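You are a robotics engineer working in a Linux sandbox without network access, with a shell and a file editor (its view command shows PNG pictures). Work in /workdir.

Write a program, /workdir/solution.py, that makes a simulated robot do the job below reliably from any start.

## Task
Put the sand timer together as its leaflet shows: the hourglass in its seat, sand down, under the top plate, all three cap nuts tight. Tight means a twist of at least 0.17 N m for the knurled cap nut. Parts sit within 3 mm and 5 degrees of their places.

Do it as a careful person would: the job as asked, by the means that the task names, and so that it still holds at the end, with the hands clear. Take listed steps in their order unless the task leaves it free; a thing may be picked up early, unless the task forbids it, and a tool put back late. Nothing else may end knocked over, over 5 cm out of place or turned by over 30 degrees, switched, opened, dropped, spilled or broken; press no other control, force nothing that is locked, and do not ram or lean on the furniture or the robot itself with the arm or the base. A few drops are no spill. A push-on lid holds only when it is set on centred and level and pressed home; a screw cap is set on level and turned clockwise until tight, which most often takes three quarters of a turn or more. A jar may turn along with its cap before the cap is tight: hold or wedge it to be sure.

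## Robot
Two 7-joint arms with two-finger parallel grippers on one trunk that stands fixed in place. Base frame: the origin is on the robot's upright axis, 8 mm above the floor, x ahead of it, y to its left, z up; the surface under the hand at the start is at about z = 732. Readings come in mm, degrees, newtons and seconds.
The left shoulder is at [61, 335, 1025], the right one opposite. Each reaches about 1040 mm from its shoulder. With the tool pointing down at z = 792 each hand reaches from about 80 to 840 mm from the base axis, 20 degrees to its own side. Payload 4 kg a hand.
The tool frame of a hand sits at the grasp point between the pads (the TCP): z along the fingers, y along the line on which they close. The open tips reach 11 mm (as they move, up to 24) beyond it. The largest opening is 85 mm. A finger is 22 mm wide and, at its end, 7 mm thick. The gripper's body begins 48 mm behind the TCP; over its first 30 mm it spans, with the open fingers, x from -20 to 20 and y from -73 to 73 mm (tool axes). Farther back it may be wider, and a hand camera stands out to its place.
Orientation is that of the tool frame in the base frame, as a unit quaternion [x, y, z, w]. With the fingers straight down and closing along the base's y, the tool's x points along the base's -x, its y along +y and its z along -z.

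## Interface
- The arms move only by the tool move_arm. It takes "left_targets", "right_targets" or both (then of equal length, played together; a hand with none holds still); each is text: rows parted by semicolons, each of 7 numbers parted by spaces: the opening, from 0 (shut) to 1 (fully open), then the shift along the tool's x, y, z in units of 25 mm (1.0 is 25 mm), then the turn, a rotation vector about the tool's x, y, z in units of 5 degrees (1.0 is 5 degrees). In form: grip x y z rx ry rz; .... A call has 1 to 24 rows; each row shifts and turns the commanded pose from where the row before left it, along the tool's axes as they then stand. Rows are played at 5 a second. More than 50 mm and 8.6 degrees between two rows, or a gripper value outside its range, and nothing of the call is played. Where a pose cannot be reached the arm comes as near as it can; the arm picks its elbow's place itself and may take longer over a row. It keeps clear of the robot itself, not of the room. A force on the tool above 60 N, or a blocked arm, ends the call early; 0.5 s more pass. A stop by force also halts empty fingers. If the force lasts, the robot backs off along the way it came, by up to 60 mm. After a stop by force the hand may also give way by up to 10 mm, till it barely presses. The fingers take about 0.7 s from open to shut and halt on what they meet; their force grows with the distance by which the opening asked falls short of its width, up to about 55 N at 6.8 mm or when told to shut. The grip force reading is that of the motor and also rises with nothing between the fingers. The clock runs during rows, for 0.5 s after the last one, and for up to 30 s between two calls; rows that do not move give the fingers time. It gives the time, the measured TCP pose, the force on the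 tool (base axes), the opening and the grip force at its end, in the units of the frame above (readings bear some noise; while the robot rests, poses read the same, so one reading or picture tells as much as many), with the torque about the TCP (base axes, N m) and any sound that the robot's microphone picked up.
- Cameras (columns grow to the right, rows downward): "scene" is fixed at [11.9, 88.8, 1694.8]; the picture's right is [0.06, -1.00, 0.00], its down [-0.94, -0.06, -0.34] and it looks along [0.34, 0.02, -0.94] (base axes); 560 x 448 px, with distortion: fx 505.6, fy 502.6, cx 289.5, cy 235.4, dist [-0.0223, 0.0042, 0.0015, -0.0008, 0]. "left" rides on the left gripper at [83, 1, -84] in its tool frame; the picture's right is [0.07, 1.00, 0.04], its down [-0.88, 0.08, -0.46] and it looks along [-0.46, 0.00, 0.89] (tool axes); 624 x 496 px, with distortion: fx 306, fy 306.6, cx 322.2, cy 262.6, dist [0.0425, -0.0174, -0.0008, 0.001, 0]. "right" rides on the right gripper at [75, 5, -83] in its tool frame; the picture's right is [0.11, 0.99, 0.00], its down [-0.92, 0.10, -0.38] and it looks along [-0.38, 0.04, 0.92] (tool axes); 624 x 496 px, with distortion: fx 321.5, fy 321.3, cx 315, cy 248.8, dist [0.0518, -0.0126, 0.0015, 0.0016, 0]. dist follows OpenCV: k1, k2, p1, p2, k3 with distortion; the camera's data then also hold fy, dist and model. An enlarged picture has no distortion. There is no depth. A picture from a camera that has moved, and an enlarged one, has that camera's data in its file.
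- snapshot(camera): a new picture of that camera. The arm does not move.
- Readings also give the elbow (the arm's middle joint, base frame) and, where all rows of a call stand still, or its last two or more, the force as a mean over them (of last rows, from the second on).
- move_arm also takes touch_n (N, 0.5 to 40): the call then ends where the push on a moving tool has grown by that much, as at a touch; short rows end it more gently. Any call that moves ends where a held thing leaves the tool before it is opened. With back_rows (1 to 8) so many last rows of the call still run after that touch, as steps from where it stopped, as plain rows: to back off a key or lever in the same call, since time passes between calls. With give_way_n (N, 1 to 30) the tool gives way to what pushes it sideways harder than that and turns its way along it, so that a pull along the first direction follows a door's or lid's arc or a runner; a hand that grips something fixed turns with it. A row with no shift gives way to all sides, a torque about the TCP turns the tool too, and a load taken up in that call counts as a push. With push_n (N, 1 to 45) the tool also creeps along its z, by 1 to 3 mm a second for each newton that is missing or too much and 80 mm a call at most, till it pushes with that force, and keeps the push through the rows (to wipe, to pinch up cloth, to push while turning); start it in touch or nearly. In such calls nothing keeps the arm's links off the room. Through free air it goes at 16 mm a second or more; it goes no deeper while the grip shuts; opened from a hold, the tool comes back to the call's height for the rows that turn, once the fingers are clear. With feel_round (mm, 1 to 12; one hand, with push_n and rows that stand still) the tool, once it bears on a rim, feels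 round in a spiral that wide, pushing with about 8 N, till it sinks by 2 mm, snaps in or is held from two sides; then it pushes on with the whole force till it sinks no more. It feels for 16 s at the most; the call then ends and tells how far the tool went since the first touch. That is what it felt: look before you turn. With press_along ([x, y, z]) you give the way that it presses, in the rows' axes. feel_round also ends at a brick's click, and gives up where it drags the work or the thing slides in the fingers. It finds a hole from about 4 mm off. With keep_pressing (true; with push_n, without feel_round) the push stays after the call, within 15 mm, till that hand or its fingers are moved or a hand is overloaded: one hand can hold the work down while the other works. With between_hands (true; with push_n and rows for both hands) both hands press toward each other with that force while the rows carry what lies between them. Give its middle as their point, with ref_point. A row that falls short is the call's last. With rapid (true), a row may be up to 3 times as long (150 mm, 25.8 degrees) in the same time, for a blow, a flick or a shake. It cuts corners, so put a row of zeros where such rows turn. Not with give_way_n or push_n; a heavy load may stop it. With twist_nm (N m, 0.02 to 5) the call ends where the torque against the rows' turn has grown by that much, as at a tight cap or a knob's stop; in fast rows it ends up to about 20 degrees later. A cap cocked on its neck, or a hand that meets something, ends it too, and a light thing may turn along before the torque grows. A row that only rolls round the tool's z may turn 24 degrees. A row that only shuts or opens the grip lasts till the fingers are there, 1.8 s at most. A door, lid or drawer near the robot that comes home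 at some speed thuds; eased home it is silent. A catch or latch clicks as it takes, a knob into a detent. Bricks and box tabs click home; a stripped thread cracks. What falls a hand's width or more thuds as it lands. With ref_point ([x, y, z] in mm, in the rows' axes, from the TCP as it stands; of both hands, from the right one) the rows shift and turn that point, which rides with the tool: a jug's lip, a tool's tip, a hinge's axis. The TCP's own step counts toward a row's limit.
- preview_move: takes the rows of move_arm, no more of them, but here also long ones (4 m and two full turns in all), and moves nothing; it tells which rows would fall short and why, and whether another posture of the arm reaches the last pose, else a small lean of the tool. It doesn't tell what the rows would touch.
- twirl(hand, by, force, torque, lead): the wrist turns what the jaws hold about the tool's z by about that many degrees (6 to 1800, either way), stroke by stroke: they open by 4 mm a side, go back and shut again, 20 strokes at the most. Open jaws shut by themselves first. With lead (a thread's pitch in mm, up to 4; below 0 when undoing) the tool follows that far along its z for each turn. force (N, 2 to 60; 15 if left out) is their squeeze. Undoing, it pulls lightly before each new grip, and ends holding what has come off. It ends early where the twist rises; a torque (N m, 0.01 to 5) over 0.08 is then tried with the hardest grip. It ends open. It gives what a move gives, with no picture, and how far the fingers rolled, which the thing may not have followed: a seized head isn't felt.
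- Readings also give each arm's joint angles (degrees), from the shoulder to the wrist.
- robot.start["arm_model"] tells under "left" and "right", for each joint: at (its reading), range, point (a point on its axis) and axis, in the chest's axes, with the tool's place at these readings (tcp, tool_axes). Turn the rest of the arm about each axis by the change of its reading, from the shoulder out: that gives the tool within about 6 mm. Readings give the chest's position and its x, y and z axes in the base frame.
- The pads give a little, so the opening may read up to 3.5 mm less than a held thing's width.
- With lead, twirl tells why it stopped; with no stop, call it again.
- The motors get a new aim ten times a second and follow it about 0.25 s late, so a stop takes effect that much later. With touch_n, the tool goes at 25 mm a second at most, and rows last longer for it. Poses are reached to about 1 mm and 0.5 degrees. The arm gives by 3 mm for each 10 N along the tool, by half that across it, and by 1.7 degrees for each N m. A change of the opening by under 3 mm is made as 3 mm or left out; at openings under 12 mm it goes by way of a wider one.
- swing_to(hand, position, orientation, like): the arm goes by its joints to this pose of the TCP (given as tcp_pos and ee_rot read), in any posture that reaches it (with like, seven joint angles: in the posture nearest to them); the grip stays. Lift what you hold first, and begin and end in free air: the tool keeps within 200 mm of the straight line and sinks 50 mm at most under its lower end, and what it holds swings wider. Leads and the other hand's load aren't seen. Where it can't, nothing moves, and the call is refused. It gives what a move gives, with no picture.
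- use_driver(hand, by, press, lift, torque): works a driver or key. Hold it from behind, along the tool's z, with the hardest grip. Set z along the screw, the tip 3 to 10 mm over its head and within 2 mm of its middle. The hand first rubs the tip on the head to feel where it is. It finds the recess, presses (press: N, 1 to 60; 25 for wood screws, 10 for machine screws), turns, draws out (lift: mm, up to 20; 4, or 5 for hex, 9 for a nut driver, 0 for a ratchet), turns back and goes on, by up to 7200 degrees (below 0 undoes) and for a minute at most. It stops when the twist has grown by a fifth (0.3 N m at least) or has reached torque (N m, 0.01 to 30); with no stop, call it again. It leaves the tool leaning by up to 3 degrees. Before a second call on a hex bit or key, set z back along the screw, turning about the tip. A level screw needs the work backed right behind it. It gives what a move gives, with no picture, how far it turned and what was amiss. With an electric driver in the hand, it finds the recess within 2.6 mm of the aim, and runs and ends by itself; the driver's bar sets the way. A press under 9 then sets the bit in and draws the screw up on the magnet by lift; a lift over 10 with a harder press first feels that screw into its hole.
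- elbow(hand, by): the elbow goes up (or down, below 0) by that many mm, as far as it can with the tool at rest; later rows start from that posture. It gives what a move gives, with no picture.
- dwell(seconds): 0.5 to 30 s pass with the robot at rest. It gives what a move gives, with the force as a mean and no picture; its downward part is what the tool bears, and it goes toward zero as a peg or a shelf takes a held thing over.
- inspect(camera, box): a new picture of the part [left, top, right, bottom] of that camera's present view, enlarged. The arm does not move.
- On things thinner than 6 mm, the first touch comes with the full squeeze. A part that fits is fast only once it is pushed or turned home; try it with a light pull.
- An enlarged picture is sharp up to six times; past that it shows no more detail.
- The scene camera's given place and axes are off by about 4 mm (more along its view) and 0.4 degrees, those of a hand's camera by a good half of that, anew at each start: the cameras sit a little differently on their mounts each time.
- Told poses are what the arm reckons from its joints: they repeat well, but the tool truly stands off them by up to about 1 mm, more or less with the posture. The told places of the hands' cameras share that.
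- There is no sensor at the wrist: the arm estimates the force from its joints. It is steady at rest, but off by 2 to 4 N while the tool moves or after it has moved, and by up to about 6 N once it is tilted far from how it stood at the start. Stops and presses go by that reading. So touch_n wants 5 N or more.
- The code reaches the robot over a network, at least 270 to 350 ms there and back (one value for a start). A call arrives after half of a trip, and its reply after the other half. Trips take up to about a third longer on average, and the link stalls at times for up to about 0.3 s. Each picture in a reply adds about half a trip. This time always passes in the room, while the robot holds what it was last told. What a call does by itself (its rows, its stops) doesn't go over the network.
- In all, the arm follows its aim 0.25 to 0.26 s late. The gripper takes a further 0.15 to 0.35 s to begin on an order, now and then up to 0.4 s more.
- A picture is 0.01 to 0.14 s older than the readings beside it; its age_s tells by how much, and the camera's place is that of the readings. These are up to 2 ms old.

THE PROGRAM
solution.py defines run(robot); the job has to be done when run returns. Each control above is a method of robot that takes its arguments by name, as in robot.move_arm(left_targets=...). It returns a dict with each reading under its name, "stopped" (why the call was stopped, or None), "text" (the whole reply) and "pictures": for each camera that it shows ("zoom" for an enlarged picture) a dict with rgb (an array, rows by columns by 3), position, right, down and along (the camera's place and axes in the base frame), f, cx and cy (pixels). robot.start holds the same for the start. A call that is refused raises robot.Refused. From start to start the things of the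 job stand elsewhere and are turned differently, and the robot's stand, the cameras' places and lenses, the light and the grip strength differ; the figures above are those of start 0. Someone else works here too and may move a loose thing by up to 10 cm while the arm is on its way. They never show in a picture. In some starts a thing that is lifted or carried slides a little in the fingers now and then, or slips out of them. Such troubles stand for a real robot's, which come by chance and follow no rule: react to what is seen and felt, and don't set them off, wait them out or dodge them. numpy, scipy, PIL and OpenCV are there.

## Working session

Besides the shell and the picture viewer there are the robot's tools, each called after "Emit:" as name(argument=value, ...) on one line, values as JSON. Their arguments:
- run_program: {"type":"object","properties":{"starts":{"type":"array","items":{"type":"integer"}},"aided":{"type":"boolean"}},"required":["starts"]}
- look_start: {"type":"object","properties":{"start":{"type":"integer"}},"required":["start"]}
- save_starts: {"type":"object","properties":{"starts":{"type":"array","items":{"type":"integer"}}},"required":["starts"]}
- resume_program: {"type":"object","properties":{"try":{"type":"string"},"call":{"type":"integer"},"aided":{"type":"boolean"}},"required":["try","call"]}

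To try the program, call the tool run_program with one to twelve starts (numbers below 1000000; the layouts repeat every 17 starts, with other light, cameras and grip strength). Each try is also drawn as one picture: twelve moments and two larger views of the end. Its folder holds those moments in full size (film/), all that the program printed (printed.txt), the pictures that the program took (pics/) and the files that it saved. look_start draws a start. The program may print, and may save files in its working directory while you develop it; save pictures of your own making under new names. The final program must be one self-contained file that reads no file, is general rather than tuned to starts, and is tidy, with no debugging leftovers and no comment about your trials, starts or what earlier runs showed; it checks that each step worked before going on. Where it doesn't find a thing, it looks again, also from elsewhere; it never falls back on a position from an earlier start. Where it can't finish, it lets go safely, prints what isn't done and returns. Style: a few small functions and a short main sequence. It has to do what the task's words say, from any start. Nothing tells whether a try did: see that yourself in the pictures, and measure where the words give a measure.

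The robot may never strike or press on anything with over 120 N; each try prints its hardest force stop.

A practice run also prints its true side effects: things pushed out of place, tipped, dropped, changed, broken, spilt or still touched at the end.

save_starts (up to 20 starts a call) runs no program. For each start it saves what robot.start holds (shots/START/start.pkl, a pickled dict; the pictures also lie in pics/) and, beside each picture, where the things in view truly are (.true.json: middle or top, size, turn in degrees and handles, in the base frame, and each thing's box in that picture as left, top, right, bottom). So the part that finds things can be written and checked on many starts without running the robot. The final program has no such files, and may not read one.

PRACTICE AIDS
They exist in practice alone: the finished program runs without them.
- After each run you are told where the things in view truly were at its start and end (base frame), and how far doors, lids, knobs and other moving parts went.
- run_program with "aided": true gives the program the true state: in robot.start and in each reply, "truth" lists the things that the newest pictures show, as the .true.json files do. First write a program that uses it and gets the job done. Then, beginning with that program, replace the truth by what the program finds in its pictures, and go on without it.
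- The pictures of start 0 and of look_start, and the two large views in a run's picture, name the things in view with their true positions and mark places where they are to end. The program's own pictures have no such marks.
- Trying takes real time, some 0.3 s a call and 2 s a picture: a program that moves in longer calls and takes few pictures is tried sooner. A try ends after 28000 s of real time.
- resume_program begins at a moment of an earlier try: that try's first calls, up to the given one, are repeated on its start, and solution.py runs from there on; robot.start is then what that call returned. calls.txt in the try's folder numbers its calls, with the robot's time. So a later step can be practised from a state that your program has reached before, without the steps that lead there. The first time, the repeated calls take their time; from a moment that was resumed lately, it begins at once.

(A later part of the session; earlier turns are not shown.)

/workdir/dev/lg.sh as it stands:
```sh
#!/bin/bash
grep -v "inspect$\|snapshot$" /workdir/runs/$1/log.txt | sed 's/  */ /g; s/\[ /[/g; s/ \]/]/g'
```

Emit:
run_program(starts=[3,34,35])

```text
start 3: the program ran to its end; ended at 1412 s after 454 calls; force stops 0; side effects: none; picture: runs/017_start3/film.png
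truly, at the start (base frame, mm): sand timer frame middle [474.0, -15.0, 819.0], turned 21.0 degrees; hourglass middle [448.0, -194.0, 805.0], turned 98.0 degrees; three-armed top plate middle [491.0, 138.0, 746.0], turned 75.0 degrees; knurled cap nut middle [330.0, 22.0, 748.0], turned 158.0 degrees; knurled cap nut middle [362.0, -51.0, 748.0], turned -88.0 degrees; knurled cap nut middle [345.0, -150.0, 748.0], turned -140.0 degrees; business card box middle [493.0, 408.0, 748.0], turned 17.0 degrees; leaflet middle [734.0, -47.0, 872.0], turned -92.0 degrees; yellow video plug middle [435.0, -321.0, 746.0], turned -79.0 degrees; demo reel box middle [335.0, 404.0, 747.0], turned 26.0 degrees; yellow video plug middle [486.0, -390.0, 746.0], turned -67.0 degrees; red mailer right inner wall middle [506.0, 527.0, 741.0], turned to 0.0 degrees (shut 90.0, open 0.0); yellow video lead middle [349.0, -394.0, 744.0]; white sound plug middle [474.0, -451.0, 745.0], turned -102.0 degrees; red mailer right wall top middle [493.0, 559.0, 741.0], turned to 0.0 degrees (shut 90.0, open 0.0); red mailer right front ear middle [393.0, 565.0, 741.0], turned to -0.0 degrees (shut 90.0, open 0.0)
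truly, at the end (base frame, mm): sand timer frame middle [468.0, -16.0, 819.0], turned 22.0 degrees; hourglass middle [468.0, -15.0, 817.0], turned 89.0 degrees; three-armed top plate middle [465.0, -8.0, 885.0], turned 21.0 degrees; knurled cap nut middle [443.0, -47.0, 899.0], turned -37.0 degrees; knurled cap nut middle [507.0, -22.0, 899.0], turned 67.0 degrees; knurled cap nut middle [453.0, 21.0, 899.0], turned 43.0 degrees; white sound lead middle [368.0, -496.0, 742.0]; white sound plug middle [474.0, -451.0, 745.0], turned -102.0 degrees; white sound plug middle [496.0, -577.0, 745.0], turned -114.0 degrees; yellow video lead middle [349.0, -394.0, 744.0]; demo reel box middle [335.0, 404.0, 747.0], turned 26.0 degrees; yellow video plug middle [486.0, -390.0, 746.0], turned -67.0 degrees; business card box middle [493.0, 408.0, 748.0], turned 17.0 degrees; red mailer front wall middle [343.0, 678.0, 741.0], turned to 0.0 degrees (shut 90.0, open 0.0); yellow video plug middle [435.0, -321.0, 746.0], turned -79.0 degrees
truly, parts that move: red mailer right inner wall turns from 90 (shut) to 0 (open) degrees: 0 at the start, 0 to 0 on the way, 0 at the end; red mailer right wall top turns from 90 (shut) to 0 (open) degrees: 0 at the start, 0 to 0 on the way, 0 at the end; red mailer right front ear turns from 90 (shut) to 0 (open) degrees: -0 at the start, -0 to -0 on the way, -0 at the end; red mailer right outer wall turns from 90 (shut) to 0 (open) degrees: -0 at the start, -0 to -0 on the way, -0 at the end; red mailer right back ear turns from 90 (shut) to 0 (open) degrees: 0 at the start, 0 to 0 on the way, 0 at the end; red mailer front wall turns from 90 (shut) to 0 (open) degrees: 0 at the start, 0 to 0 on the way, 0 at the end; red mailer left front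 ear turns from 90 (shut) to 0 (open) degrees: -0 at the start, -0 to -0 on the way, -0 at the end
Trouble: the right hand felt nothing under it.
Trouble: the right hand felt nothing under it.
Trouble: the right hand felt nothing under it.
The sand timer is assembled.

start 34: the program ran to its end; ended at 430 s after 197 calls; force stops 0; side effects: none; picture: runs/017_start34/film.png
truly, at the start (base frame, mm): sand timer frame middle [385.0, 70.0, 817.0], turned -161.0 degrees; hourglass middle [403.0, -112.0, 801.0], turned 152.0 degrees; three-armed top plate middle [328.0, 326.0, 738.0], turned -3.0 degrees; knurled cap nut middle [447.0, 162.0, 740.0], turned 44.0 degrees; knurled cap nut middle [265.0, 10.0, 740.0], turned -154.0 degrees; knurled cap nut middle [327.0, 186.0, 740.0], turned 13.0 degrees; business card box middle [461.0, 472.0, 739.0], turned -24.0 degrees; yellow video plug middle [505.0, -235.0, 737.0], turned -103.0 degrees; demo reel box middle [316.0, 452.0, 756.0], turned 6.0 degrees; red mailer right lid wing middle [498.0, 604.0, 733.0], turned to 0.0 degrees (shut 90.0, open 0.0); yellow video lead middle [382.0, -268.0, 734.0]; leaflet middle [725.0, 161.0, 864.0], turned -90.0 degrees; red mailer right back ear middle [408.0, 619.0, 733.0], turned to 0.0 degrees (shut 90.0, open 0.0); yellow video plug middle [493.0, -334.0, 737.0], turned -93.0 degrees; red mailer right inner wall middle [300.0, 567.0, 733.0], turned to 0.0 degrees (shut 90.0, open 0.0); white sound plug middle [526.0, -345.0, 737.0], turned -73.0 degrees
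truly, at the end (base frame, mm): sand timer frame middle [385.0, 70.0, 817.0], turned -161.0 degrees; hourglass middle [385.0, 70.0, 815.0], turned -129.0 degrees; three-armed top plate middle [539.0, 207.0, 738.0], turned -3.0 degrees; knurled cap nut middle [447.0, 162.0, 740.0], turned 44.0 degrees; knurled cap nut middle [265.0, 10.0, 740.0], turned -154.0 degrees; knurled cap nut middle [327.0, 186.0, 740.0], turned 13.0 degrees; demo reel box middle [316.0, 452.0, 756.0], turned 6.0 degrees; business card box middle [461.0, 472.0, 739.0], turned -24.0 degrees; red mailer right inner wall middle [300.0, 567.0, 733.0], turned to 0.0 degrees (shut 90.0, open 0.0); red mailer right back ear middle [408.0, 619.0, 733.0], turned to 0.0 degrees (shut 90.0, open 0.0); red mailer right wall top middle [309.0, 600.0, 733.0], turned to 0.0 degrees (shut 90.0, open 0.0); white sound lead middle [403.0, -419.0, 734.0]; white sound plug middle [509.0, -507.0, 737.0], turned -130.0 degrees; red mailer right outer wall middle [319.0, 634.0, 733.0], turned to -0.0 degrees (shut 90.0, open 0.0); red mailer right lid wing middle [498.0, 604.0, 733.0], turned to 0.0 degrees (shut 90.0, open 0.0); red mailer right front ear middle [235.0, 668.0, 733.0], turned to -0.0 degrees (shut 90.0, open 0.0)
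truly, parts that move: red mailer right lid wing turns from 90 (shut) to 0 (open) degrees: 0 at the start, 0 to 0 on the way, 0 at the end; red mailer right back ear turns from 90 (shut) to 0 (open) degrees: 0 at the start, 0 to 0 on the way, 0 at the end; red mailer right inner wall turns from 90 (shut) to 0 (open) degrees: 0 at the start, 0 to 0 on the way, 0 at the end; red mailer right wall top turns from 90 (shut) to 0 (open) degrees: 0 at the start, 0 to 0 on the way, 0 at the end; red mailer tuck flap turns from 90 (shut) to 0 (open) degrees: -0 at the start, -0 to -0 on the way, -0 at the end; red mailer right outer wall turns from 90 (shut) to 0 (open) degrees: -0 at the start, -0 to -0 on the way, -0 at the end; red mailer right front ear turns from 90 (shut) to 0 (open) degrees: -0 at the start, -0 to -0 on the way, -0 at the end
Trouble: the top plate is not where it was expected.
Trouble: the top plate is not where it was expected.
Trouble: the top plate is not where it was expected.
Trouble: the left arm did not arrive: stopped in row 6 (left hand): the held thing left the tool; the commanded pose is now the measured one.
Not done: put the top plate on, put nut 1 on, tighten nut 1, put nut 2 on, tighten nut 2, put nut 3 on, tighten nut 3.

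start 35: the program ran to its end; ended at 1255 s after 492 calls; force stops 0; side effects: none; picture: runs/017_start35/film.png
truly, at the start (base frame, mm): sand timer frame middle [485.0, -51.0, 808.0], turned -90.0 degrees; hourglass middle [628.0, -76.0, 794.0], turned 174.0 degrees; three-armed top plate middle [393.0, 46.0, 737.0], turned 122.0 degrees; knurled cap nut middle [618.0, 87.0, 739.0], turned 113.0 degrees; knurled cap nut middle [356.0, -38.0, 739.0], turned -122.0 degrees; knurled cap nut middle [397.0, -203.0, 739.0], turned 157.0 degrees; business card box middle [485.0, 342.0, 739.0], turned 37.0 degrees; demo reel box middle [338.0, 330.0, 740.0], turned 43.0 degrees; red mailer right inner wall middle [451.0, 448.0, 733.0], turned to 0.0 degrees (shut 90.0, open 0.0); leaflet middle [821.0, -30.0, 864.0], turned -78.0 degrees; red mailer right wall top middle [441.0, 481.0, 733.0], turned to 0.0 degrees (shut 90.0, open 0.0)
truly, at the end (base frame, mm): sand timer frame middle [482.0, -51.0, 808.0], turned -96.0 degrees; hourglass middle [483.0, -51.0, 806.0], turned -125.0 degrees; three-armed top plate middle [478.0, -58.0, 871.0], turned 144.0 degrees; knurled cap nut middle [489.0, -228.0, 739.0], turned 170.0 degrees; knurled cap nut middle [520.0, -55.0, 885.0], turned -37.0 degrees; knurled cap nut middle [467.0, -16.0, 885.0], turned -144.0 degrees; red mailer right front ear middle [342.0, 496.0, 733.0], turned to -0.0 degrees (shut 90.0, open 0.0); red mailer right outer wall middle [430.0, 515.0, 733.0], turned to -0.0 degrees (shut 90.0, open 0.0); red mailer right wall top middle [441.0, 481.0, 733.0], turned to 0.0 degrees (shut 90.0, open 0.0); red mailer right inner wall middle [451.0, 448.0, 733.0], turned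 to 0.0 degrees (shut 90.0, open 0.0); yellow video lead middle [491.0, -481.0, 734.0]; red mailer front wall middle [303.0, 614.0, 733.0], turned to 0.0 degrees (shut 90.0, open 0.0); red mailer right back ear middle [513.0, 551.0, 733.0], turned to 0.0 degrees (shut 90.0, open 0.0); white sound lead middle [510.0, -606.0, 734.0]; demo reel box middle [338.0, 330.0, 740.0], turned 43.0 degrees; business card box middle [485.0, 342.0, 739.0], turned 37.0 degrees
truly, parts that move: red mailer right inner wall turns from 90 (shut) to 0 (open) degrees: 0 at the start, 0 to 0 on the way, 0 at the end; red mailer right wall top turns from 90 (shut) to 0 (open) degrees: 0 at the start, 0 to 0 on the way, 0 at the end; red mailer right front ear turns from 90 (shut) to 0 (open) degrees: -0 at the start, -0 to -0 on the way, -0 at the end; red mailer right outer wall turns from 90 (shut) to 0 (open) degrees: -0 at the start, -0 to -0 on the way, -0 at the end; red mailer right back ear turns from 90 (shut) to 0 (open) degrees: 0 at the start, 0 to 0 on the way, 0 at the end; red mailer front wall turns from 90 (shut) to 0 (open) degrees: 0 at the start, 0 to 0 on the way, 0 at the end; red mailer right lid wing turns from 90 (shut) to 0 (open) degrees: 0 at the start, 0 to 0 on the way, 0 at the end; red mailer back wall turns from 90 (shut) to 0 (open) degrees: -0 at the start, -0 to -0 on the way, -0 at the end
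Trouble: the right arm did not arrive: stopped in row 12 (right hand): the held thing left the tool; the commanded pose is now the measured one.
Trouble: the cap nut does not go into its place.
Trouble: the right arm did not arrive: stopped in row 11 (right hand): the held thing left the tool; the commanded pose is now the measured one.
Trouble: the cap nut does not go into its place.
Trouble: the cap nut is not where it was expected.
Not done: put nut 3 on, tighten nut 3.
```

```bash
cd /workdir && dev/lg.sh 017_start3 | sed -n '48,175p' | cut -c1-190
```

```text
 ERR [0.39 1.02 -0.38] [-0.08 -0.24 -0.17]
43 pick>creep r t97 [448.2, -193.7, 889.7] h15.2 l0.1 F [0.5, 0.9, 1.4] w 44.4 0.0 q7 -33.9 ez 1377.0
 ERR [-0.41 -0.23 -0.18] [-0.01 0.11 -0.17]
44 pick>creep r t98 [449.2, -193.4, 883.2] h15.2 l0.1 F [-1.0, 0.5, 2.5] w 44.4 0.0 q7 -34.3 ez 1374.1
 ERR [0.63 -0.26 0.32] [-0.01 0.11 -0.17]
45 pick>jaws r t100 [449.2, -193.5, 883.4] h14.9 l0.2 F [-0.1, 0.0, 1.2] w 26.4 43.4 q7 -34.6 ez 1374.1
46 pick r t102 [448.9, -193.0, 933.8] h14.9 l0.1 F [0.5, 1.5, -0.2] w 26.4 44.0 q7 -30.3 ez 1391.1
 FIT hourglass held 1 q1.00 d [-0.08 0.82 -0.85] [0.29 0.22 0.] at [-1.09 0.91 142.77] -165.0 s0.992
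48 put_hourglass r t104 [449.5, -194.1, 936.3] h6.8 l0.1 F [0.1, 1.6, -0.9] w 26.4 43.3 q7 -36.5 ez 1395.0
 FIT frame 1 q1.00 d [0.41 -0.8 0.] [0. 0. 0.04] at [474.41 -16.59 741.48] -8.7 s0.992
 FIT hourglass held 1 q1.00 d [0.1 -0.13 0.13] [0.02 0.14 0.] at [-1.19 0.78 142.64] -173.2 s0.992
51 put_hourglass>carry r t110 [475.8, -16.9, 933.4] h7.0 l0.0 F [0.9, 0.9, -1.5] w 26.4 43.7 q7 -52.1 ez 1344.1
 FIT frame 1 q1.00 d [-0.46 0.9 0.] [0. 0. -0.12] at [474.09 -15.63 741.48] -8.8 s0.992
53 put_hourglass>mount>look r t112 [475.8, -16.2, 924.9] h7.0 l0.0 F [-0.2, 2.0, 1.1] w 26.4 43.7 q7 -52.4 ez 1341.9
 FIT frame 1 q1.00 d [-0.01 -0.19 0.] [0. 0. 0.03] at [474.05 -15.82 741.48] -8.8 s0.992
 FIT hourglass held 1 q1.00 d [0.13 -0.05 0.18] [0.08 -0.02 -0.] at [-1.32 0.73 142.46] -172.9 s0.992
56 put_hourglass>mount>sunk>creep r t114 [477.0, -19.9, 918.5] h6.5 l0.0 F [1.9, 0.9, -0.3] w 26.4 44.1 q7 -53.4 ez 1338.9
 ERR [0.84 -0.04 -0.5] [-0.13 0.13 0.12]
57 put_hourglass>mount>sunk>creep r t116 [475.4, -20.2, 911.4] h6.5 l-0.2 F [-0.1, 1.8, 0.8] w 26.4 43.9 q7 -53.5 ez 1337.9
 ERR [-0.78 0.08 0.6] [0.34 -0.07 0.12]
58 put_hourglass>mount>sunk>feel r t119 [475.9, -19.1, 900.9] h6.5 l-0.2 F [-0.4, 1.0, 2.3] w 26.4 43.7 q7 -53.9 ez 1334.0 stopped in row 12 (right hand): TOUCH 
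 FEEL [-0.13 -0.89 11.1] [0.11 -0.09 0.12]
59 put_hourglass>mount>look r t121 [474.6, -16.2, 925.3] h6.5 l-0.2 F [1.0, 1.1, -0.1] w 26.4 43.8 q7 -53.0 ez 1341.8
 FIT frame 1 q1.00 d [0.22 0.1 0.] [0. 0. -0.02] at [474.28 -15.75 741.48] -8.8 s0.992
 FIT hourglass held 1 q1.00 d [-0.93 0.01 -0.33] [-0.08 0.16 -0.] at [-0.39 0.74 142.69] -173.4 s0.992
62 put_hourglass>mount>sunk>creep r t123 [476.2, -15.6, 918.1] h6.5 l-0.2 F [-0.8, -0.1, 0.0] w 26.4 43.7 q7 -53.1 ez 1339.1
 ERR [0.85 0.12 0.13] [0.19 0.07 0.09]
63 put_hourglass>mount>sunk>creep r t125 [475.4, -15.8, 911.6] h7.0 l0.0 F [0.4, 0.1, 0.2] w 26.4 44.0 q7 -53.3 ez 1336.8
 ERR [0.04 0.23 0.63] [-0.28 0.27 -0.36]
64 put_hourglass>mount>sunk>feel r t128 [475.5, -15.4, 896.2] h7.0 l0.0 F [0.4, 0.3, 1.2] w 26.4 44.0 q7 -53.8 ez 1333.0 stopped in row 14 (right hand): TOUCH 
 FEEL [0.25 -0.09 16.03] [-0.16 0.28 -0.36]
65 put_hourglass>mount>let_go>jaws r t130 [475.5, -15.3, 896.2] h7.0 l0.0 F [0.3, 0.3, 1.0] w 37.2 0.0 q7 -53.8 ez 1333.0
66 put_hourglass>mount>let_go r t133 [475.6, -15.8, 986.0] h7.0 l0.0 F [-0.6, 1.2, -0.4] w 37.2 0.0 q7 -49.5 ez 1358.0
 FIT frame 1 q1.00 d [-0.35 -0.29 0.] [0. 0. -0.06] at [473.88 -15.98 741.48] -8.9 s0.992
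 FIT hourglass 1 q1.00 d [0.35 0.27 0.] [0. 0. -0.] at [-0.27 -0.35 12.3] -173.4 s0.992
69 pick>travel r t138 [509.4, 96.4, 986.0] h104.5 l0.0 F [-1.4, 0.3, 0.7] w 37.2 0.0 q7 41.1 ez 1263.1
 FIT top plate 1 q0.91 d [-0.89 -0.06 0.] [0. 0. -0.] at [499.23 135.68 741.48] -75.5 s0.992
71 pick>creep r t144 [509.8, 96.5, 868.4] h104.3 l-0.1 F [-0.6, 1.3, 1.0] w 37.2 0.0 q7 35.4 ez 1225.9
72 pick>creep r t146 [509.7, 96.3, 848.8] h104.4 l0.1 F [-0.6, 1.4, -0.8] w 37.2 0.1 q7 34.0 ez 1217.1
 ERR [-1.07 0.24 -1.34] [-0.09 0.07 0.16]
73 pick>creep r t148 [508.9, 96.7, 807.6] h104.4 l0.1 F [0.1, 0.6, 1.8] w 37.2 0.1 q7 32.7 ez 1199.9
 ERR [-0.48 -0.43 -0.14] [-0.09 0.07 0.16]
 FIT top plate 1 q0.97 d [-0.27 -0.55 0.] [0. 0. 0.09] at [498.63 135.8 741.48] -75.4 s0.992
75 pick>creep r t151 [508.3, 97.7, 787.3] h105.0 l-0.0 F [1.3, 1.9, -0.2] w 37.2 0.0 q7 32.6 ez 1190.0
 ERR [0.37 -0.27 0.16] [-0.16 -0.02 -0.32]
76 pick>creep r t152 [508.5, 97.3, 773.5] h104.3 l-0.0 F [0.5, 0.6, 0.8] w 37.2 0.0 q7 32.2 ez 1182.1
 ERR [-0.07 -0.18 -0.04] [0.41 -0.03 0.34]
77 pick>creep r t154 [508.6, 97.4, 767.6] h104.8 l-0.0 F [0.5, 0.4, 1.0] w 37.2 0.1 q7 31.6 ez 1178.0
 ERR [0. -0.06 -0.14] [-0.16 -0.02 -0.16]
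78 pick>jaws r t156 [508.6, 97.3, 767.5] h104.8 l-0.0 F [0.4, 0.4, 1.0] w 19.6 44.1 q7 31.6 ez 1178.0
79 pick r t158 [508.7, 98.0, 818.3] h104.8 l-0.0 F [-0.1, -0.3, 0.0] w 19.6 43.5 q7 33.4 ez 1204.9
 FIT top plate held 1 q0.99 d [0.25 -0.49 -0.87] [-0.05 -0.12 -0.21] at [39.53 -0.37 26.87] -75.6 s0.992
81 put_plate>carry>travel r t162 [414.3, -91.6, 988.4] h51.1 l-0.3 F [-0.9, 1.6, -0.8] w 19.6 43.8 q7 -9.2 ez 1388.0
 FIT frame 1 q1.00 d [0.05 0.11 0.] [0. 0. 0.2] at [473.95 -15.88 741.48] -8.7 s0.992
83 put_plate>mount>look r t164 [414.5, -91.1, 951.4] h51.3 l-0.0 F [-0.9, -0.1, -1.1] w 19.6 43.8 q7 -11.1 ez 1380.0
 FIT frame 1 q0.99 d [0.06 -0.35 0.] [0. 0. 0.06] at [473.96 -16.24 741.48] -8.6 s0.992
 FIT top plate held 1 q1.00 d [-0.51 0.48 0.28] [0.03 0.2 0.03] at [40.04 0.11 26.59] -129.0 s0.992
86 put_plate>mount>sunk>creep r t168 [449.4, -48.1, 943.0] h51.8 l-0.1 F [0.5, 0.8, 0.1] w 19.2 43.8 q7 -11.7 ez 1354.0
 ERR [-0.23 0.65 -0.13] [0.07 0.06 -0.08]
87 put_plate>mount>sunk>creep r t170 [449.2, -47.0, 937.0] h52.0 l-0.1 F [0.1, 1.2, 1.8] w 19.2 44.0 q7 -12.1 ez 1352.1
 ERR [0.51 -0.18 -0.13] [0.07 0.06 -0.23]
88 put_plate>mount>sunk>feel r t176 [449.2, -47.6, 906.0] h51.8 l-0.1 F [-0.9, -0.1, 4.3] w 19.2 43.6 q7 -14.1 ez 1342.0
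89 put_plate>mount>sunk>feel r t176 [449.2, -47.5, 906.0] h51.8 l0.0 F [-1.4, -0.8, 8.3] w 19.2 43.9 q7 -14.1 ez 1342.0
PRINT Trouble: the right hand felt nothing under it.
90 make_safe>set_down>carry>travel r t179 [526.8, -200.8, 990.0] h51.8 l0.0 F [-0.6, 1.6, -1.5] w 19.2 43.5 q7 10.3 ez 1361.9
91 make_safe>set_down>creep r t185 [528.3, -199.0, 871.7] h51.7 l-0.2 F [1.1, 0.7, -0.4] w 19.2 43.9 q7 3.7 ez 1325.0
92 make_safe>set_down>creep r t189 [528.8, -199.1, 788.3] h51.7 l-0.2 F [1.1, 1.4, 0.3] w 19.2 44.0 q7 -1.5 ez 1287.0
 ERR [0.5 1.11 -0.15] [0.02 -0.09 0.1]
93 make_safe>set_down>feel r t193 [529.2, -198.4, 767.7] h51.7 l-0.1 F [0.9, 1.5, 0.3] w 19.2 44.1 q7 -2.6 ez 1277.1 stopped in row 17 (right hand): TOUCH 
 FEEL [1.34 0.93 20.45] [-0.03 0.01 0.1]
94 make_safe>set_down>let_go>jaws r t195 [529.2, -198.4, 767.7] h51.7 l-0.1 F [0.9, 1.5, -0.1] w 30.0 0.1 q7 -2.6 ez 1277.1
95 make_safe>set_down>let_go r t199 [529.6, -197.9, 857.1] h51.7 l-0.1 F [1.2, 0.6, -0.3] w 30.0 0.1 q7 3.5 ez 1320.9
96 make_safe>park>travel r t203 [380.2, -520.2, 1080.4] h-60.3 l-0.2 F [-0.1, 1.3, 0.6] w 30.0 0.1 q7 -35.1 ez 1439.2
97 make_safe>let_go>jaws l t205 [378.8, 519.6, 1081.8] h60.2 l0.1 F [0.5, 0.6, -2.3] w 85.2 0.0 q7 -29.8 ez 1440.9
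98 make_safe>let_go l t206 [378.8, 519.5, 1081.8] h60.2 l0.1 F [0.6, 0.6, -2.3] w 85.2 0.0 q7 -29.8 ez 1440.9
99 make_safe>park>travel l t207 [378.8, 519.5, 1081.8] h60.2 l0.1 F [0.6, 0.6, -2.3] w 85.2 0.1 q7 -29.8 ez 1440.9
100 survey>park>travel r t209 [380.1, -519.5, 1080.5] h-60.0 l-0.1 F [0.0, 1.0, -0.7] w 30.0 0.0 q7 -35.1 ez 1439.2
101 survey>travel l t211 [359.8, 318.7, 1076.3] h90.0 l0.2 F [0.9, 0.9, -0.8] w 85.2 0.2 q7 -92.0 ez 1446.0
103 survey>travel l t214 [340.0, 118.4, 1075.5] h75.0 l0.5 F [-0.9, 1.6, -0.5] w 85.2 0.1 q7 -117.3 ez 1442.1
105 survey>travel l t216 [561.3, 119.6, 1075.5] h75.2 l0.1 F [0.1, 0.9, -0.4] w 85.2 0.1 q7 -107.9 ez 1366.0
107 survey>travel l t219 [579.8, 320.3, 1075.9] h90.2 l0.0 F [0.5, 0.8, -1.5] w 85.2 0.1 q7 -99.8 ez 1386.1
109 survey>park>travel l t223 [379.0, 519.2, 1082.2] h60.1 l0.1 F [1.0, 0.6, -1.1] w 85.2 0.0 q7 -33.4 ez 1440.0
110 survey>travel r t226 [361.2, -320.3, 1075.4] h-90.2 l0.2 F [-0.6, 0.0, 1.0] w 85.2 0.0 q7 -91.8 ez 1446.0
112 survey>travel r t229 [341.1, -119.6, 1075.4] h-75.2 l-0.1 F [0.2, -0.7, 0.1] w 85.2 0.0 q7 -123.7 ez 1436.1
114 survey>travel r t233 [561.6, -119.9, 1075.2] h-75.2 l-0.1 F [0.4, 0.1, -0.6] w 85.2 0.0 q7 -115.1 ez 1350.1
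116 survey>travel r t235 [581.2, -320.2, 1075.1] h-90.2 l-0.2 F [0.8, 1.1, -0.2] w 85.2 0.1 q7 -108.3 ez 1366.9
118 survey>park>travel r t239 [380.0, -519.6, 1082.0] h-59.9 l0.0 F [-0.3, 2.5, 1.1] w 85.2 0.0 q7 -46.6 ez 1427.1
 FIT frame 8 q0.96 d [-0.83 0.87 0.] [0. 0. 2.94] at [474.43 -16.06 741.48] 110.9 s0.992
 FIT top plate 8 q0.99 d [0.32 1.02 0.] [0. 0. -2.65] at [553.93 -167.62 741.48] 111.3 s0.992
 FIT cap nut 8 q1.00 d [-0.49 0.98 0.] [0. 0. 0.] at [362.01 -51.52 741.48] 0.0 s0.992
 FIT cap nut 8 q1.00 d [0.39 0.01 0.] [0. 0. 0.] at [345.39 -149.99 741.48] 0.0 s0.992
 FIT cap nut 8 q1.00 d [0.78 0.95 0.] [0. 0. 0.] at [330.78 20.95 741.48] 0.0 s0.992
119 pick>travel r t246 [530.7, -198.4, 986.6] h51.2 l-0.4 F [0.5, -0.2, -0.4] w 37.6 0.1 q7 0.2 ez 1317.1
 FIT top plate 1 q0.99 d [0.26 -0.09 0.] [0. 0. 0.11] at [553.7 -167.77 741.48] -128.5 s0.992
121 pick>creep r t253 [527.3, -199.4, 866.7] h51.6 l0.3 F [0.2, 2.1, -0.1] w 37.6 0.2 q7 -7.6 ez 1274.1
122 pick>creep r t254 [527.2, -200.1, 847.0] h51.6 l0.4 F [-0.2, -0.3, 0.6] w 37.6 0.1 q7 -8.5 ez 1266.1
 ERR [-2.12 -0.58 0.46] [-0.46 0.42 -0.14]
123 pick>creep r t257 [529.1, -198.5, 807.9] h51.4 l-0.0 F [0.1, 0.3, 2.3] w 37.6 0.1 q7 -10.2 ez 1243.0
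 ERR [0.31 -0.09 -0.44] [0.26 -0. 0.01]
 FIT top plate 1 q1.00 d [-0.62 -0.28 0.] [0. 0. 0.07] at [553.87 -167.1 741.48] -128.5 s0.992
125 pick>creep r t260 [529.1, -197.4, 786.7] h51.4 l-0.2 F [0.6, 1.8, -1.0] w 37.6 0.1 q7 -11.7 ez 1233.8
 ERR [0.55 -0.54 0.76] [-0.16 -0.2 0.09]
126 pick>creep r t261 [528.4, -198.7, 773.6] h51.6 l0.0 F [0.4, 0.5, 0.4] w 37.6 0.0 q7 -12.1 ez 1228.1
 ERR [-0.9 -0.28 -0.14] [0.1 0.05 -0.07]
127 pick>creep r t262 [530.7, -197.9, 767.3] h51.6 l0.0 F [-0.3, 2.2, -0.2] w 37.6 0.2 q7 -12.2 ez 1224.0
 ERR [1.15 1.02 0.16] [0.1 0.05 -0.07]
128 pick>jaws r t264 [530.8, -198.0, 767.7] h51.4 l0.0 F [-0.3, 2.0, 0.4] w 19.6 43.8 q7 -12.2 ez 1224.0
129 pick r t267 [530.5, -197.7, 816.4] h51.4 l0.0 F [1.5, 1.7, -1.2] w 19.6 43.9 q7 -9.6 ez 1248.1
 FIT top plate held 1 q1.00 d [-0.24 0.83 -0.7] [-0.05 0.04 0.37] at [38.76 -0.34 26.95] -128.1 s0.992
131 put_plate>carry>travel r t271 [415.8, -88.8, 985.6] h50.4 l0.1 F [1.8, 0.5, 0.0] w 19.6 43.9 q7 -20.6 ez 1352.0
 FIT frame 1 q1.00 d [-0.24 -0.2 0.] [0. 0. 0.56] at [474.16 -16.22 741.48] -8.5 s0.992
133 put_plate>mount>look r t273 [416.4, -89.9, 949.0] h50.9 l0.0 F [-0.2, 0.8, -0.5] w 19.6 43.3 q7 -22.5 ez 1338.9
 FIT frame 1 q0.99 d [-0.28 0.03 0.] [0. 0. -0.01] at [473.89 -16.15 741.48] -8.5 s0.992
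 FIT top plate held 1 q1.00 d [-0.46 -0.06 -0.12] [-0.01 -0. -0.22] at [39.22 -0.4 27.08] -128.8 s0.992
136 put_plate>mount>sunk>creep r t277 [450.2, -47.0, 942.5] h50.9 l0.0 F [-0.5, -0.6, -0.6] w 19.6 43.8 q7 -21.4 ez 1317.0
 ERR [0.34 0.42 0.77] [0.06 0.04 0.31]
137 put_plate>mount>sunk>creep r t279 [449.3, -47.8, 937.5] h51.4 l-0.1 F [0.4, 1.2, 0.6] w 19.6 43.8 q7 -21.3 ez 1316.0
 ERR [-0.85 0.22 -0.23] [0.11 -0.06 -0.2]
138 put_plate>mount>sunk>feel r t284 [449.3, -46.9, 906.2] h51.4 l0.0 F [0.6, 1.0, 3.4] w 19.6 43.7 q7 -23.4 ez 1303.9
139 put_plate>mount>sunk>feel r t286 [449.3, -46.9, 906.2] h51.4 l0.0 F [-0.2, 0.0, 6.0] w 19.6 43.6 q7 -23.3 ez 1303.9
PRINT Trouble: the right hand felt nothing under it.
140 make_safe>set_down>carry>travel r t289 [389.9, 110.6, 987.0] h51.4 l-0.1 F [-0.5, 0.4, -0.4] w 19.2 43.6 q7 -30.2 ez 1301.9
141 make_safe>set_down>creep r t294 [390.3, 111.4, 866.7] h51.4 l-0.1 F [0.4, 1.2, 1.6] w 19.2 43.6 q7 -36.0 ez 1258.9
142 make_safe>set_down>creep r t299 [388.9, 112.5, 787.0] h51.4 l-0.1 F [0.3, 0.4, 1.0] w 19.2 43.6 q7 -39.5 ez 1222.9
 ERR [1.06 -0.18 1.55] [0.11 -0.06 0.]
143 make_safe>set_down>feel r t303 [388.9, 113.3, 767.9] h51.4 l0.0 F [-0.1, 1.5, -0.8] w 19.2 43.9 q7 -40.1 ez 1214.0 stopped in row 17 (right hand): TOUCH 
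 FEEL [1.68 -0.66 20.65] [0.06 0.04 -0.]
144 make_safe>set_down>let_go>jaws r t305 [389.4, 112.7, 767.8] h51.4 l0.0 F [-0.9, 1.4, -0.7] w 30.0 0.1 q7 -40.1 ez 1214.0
```

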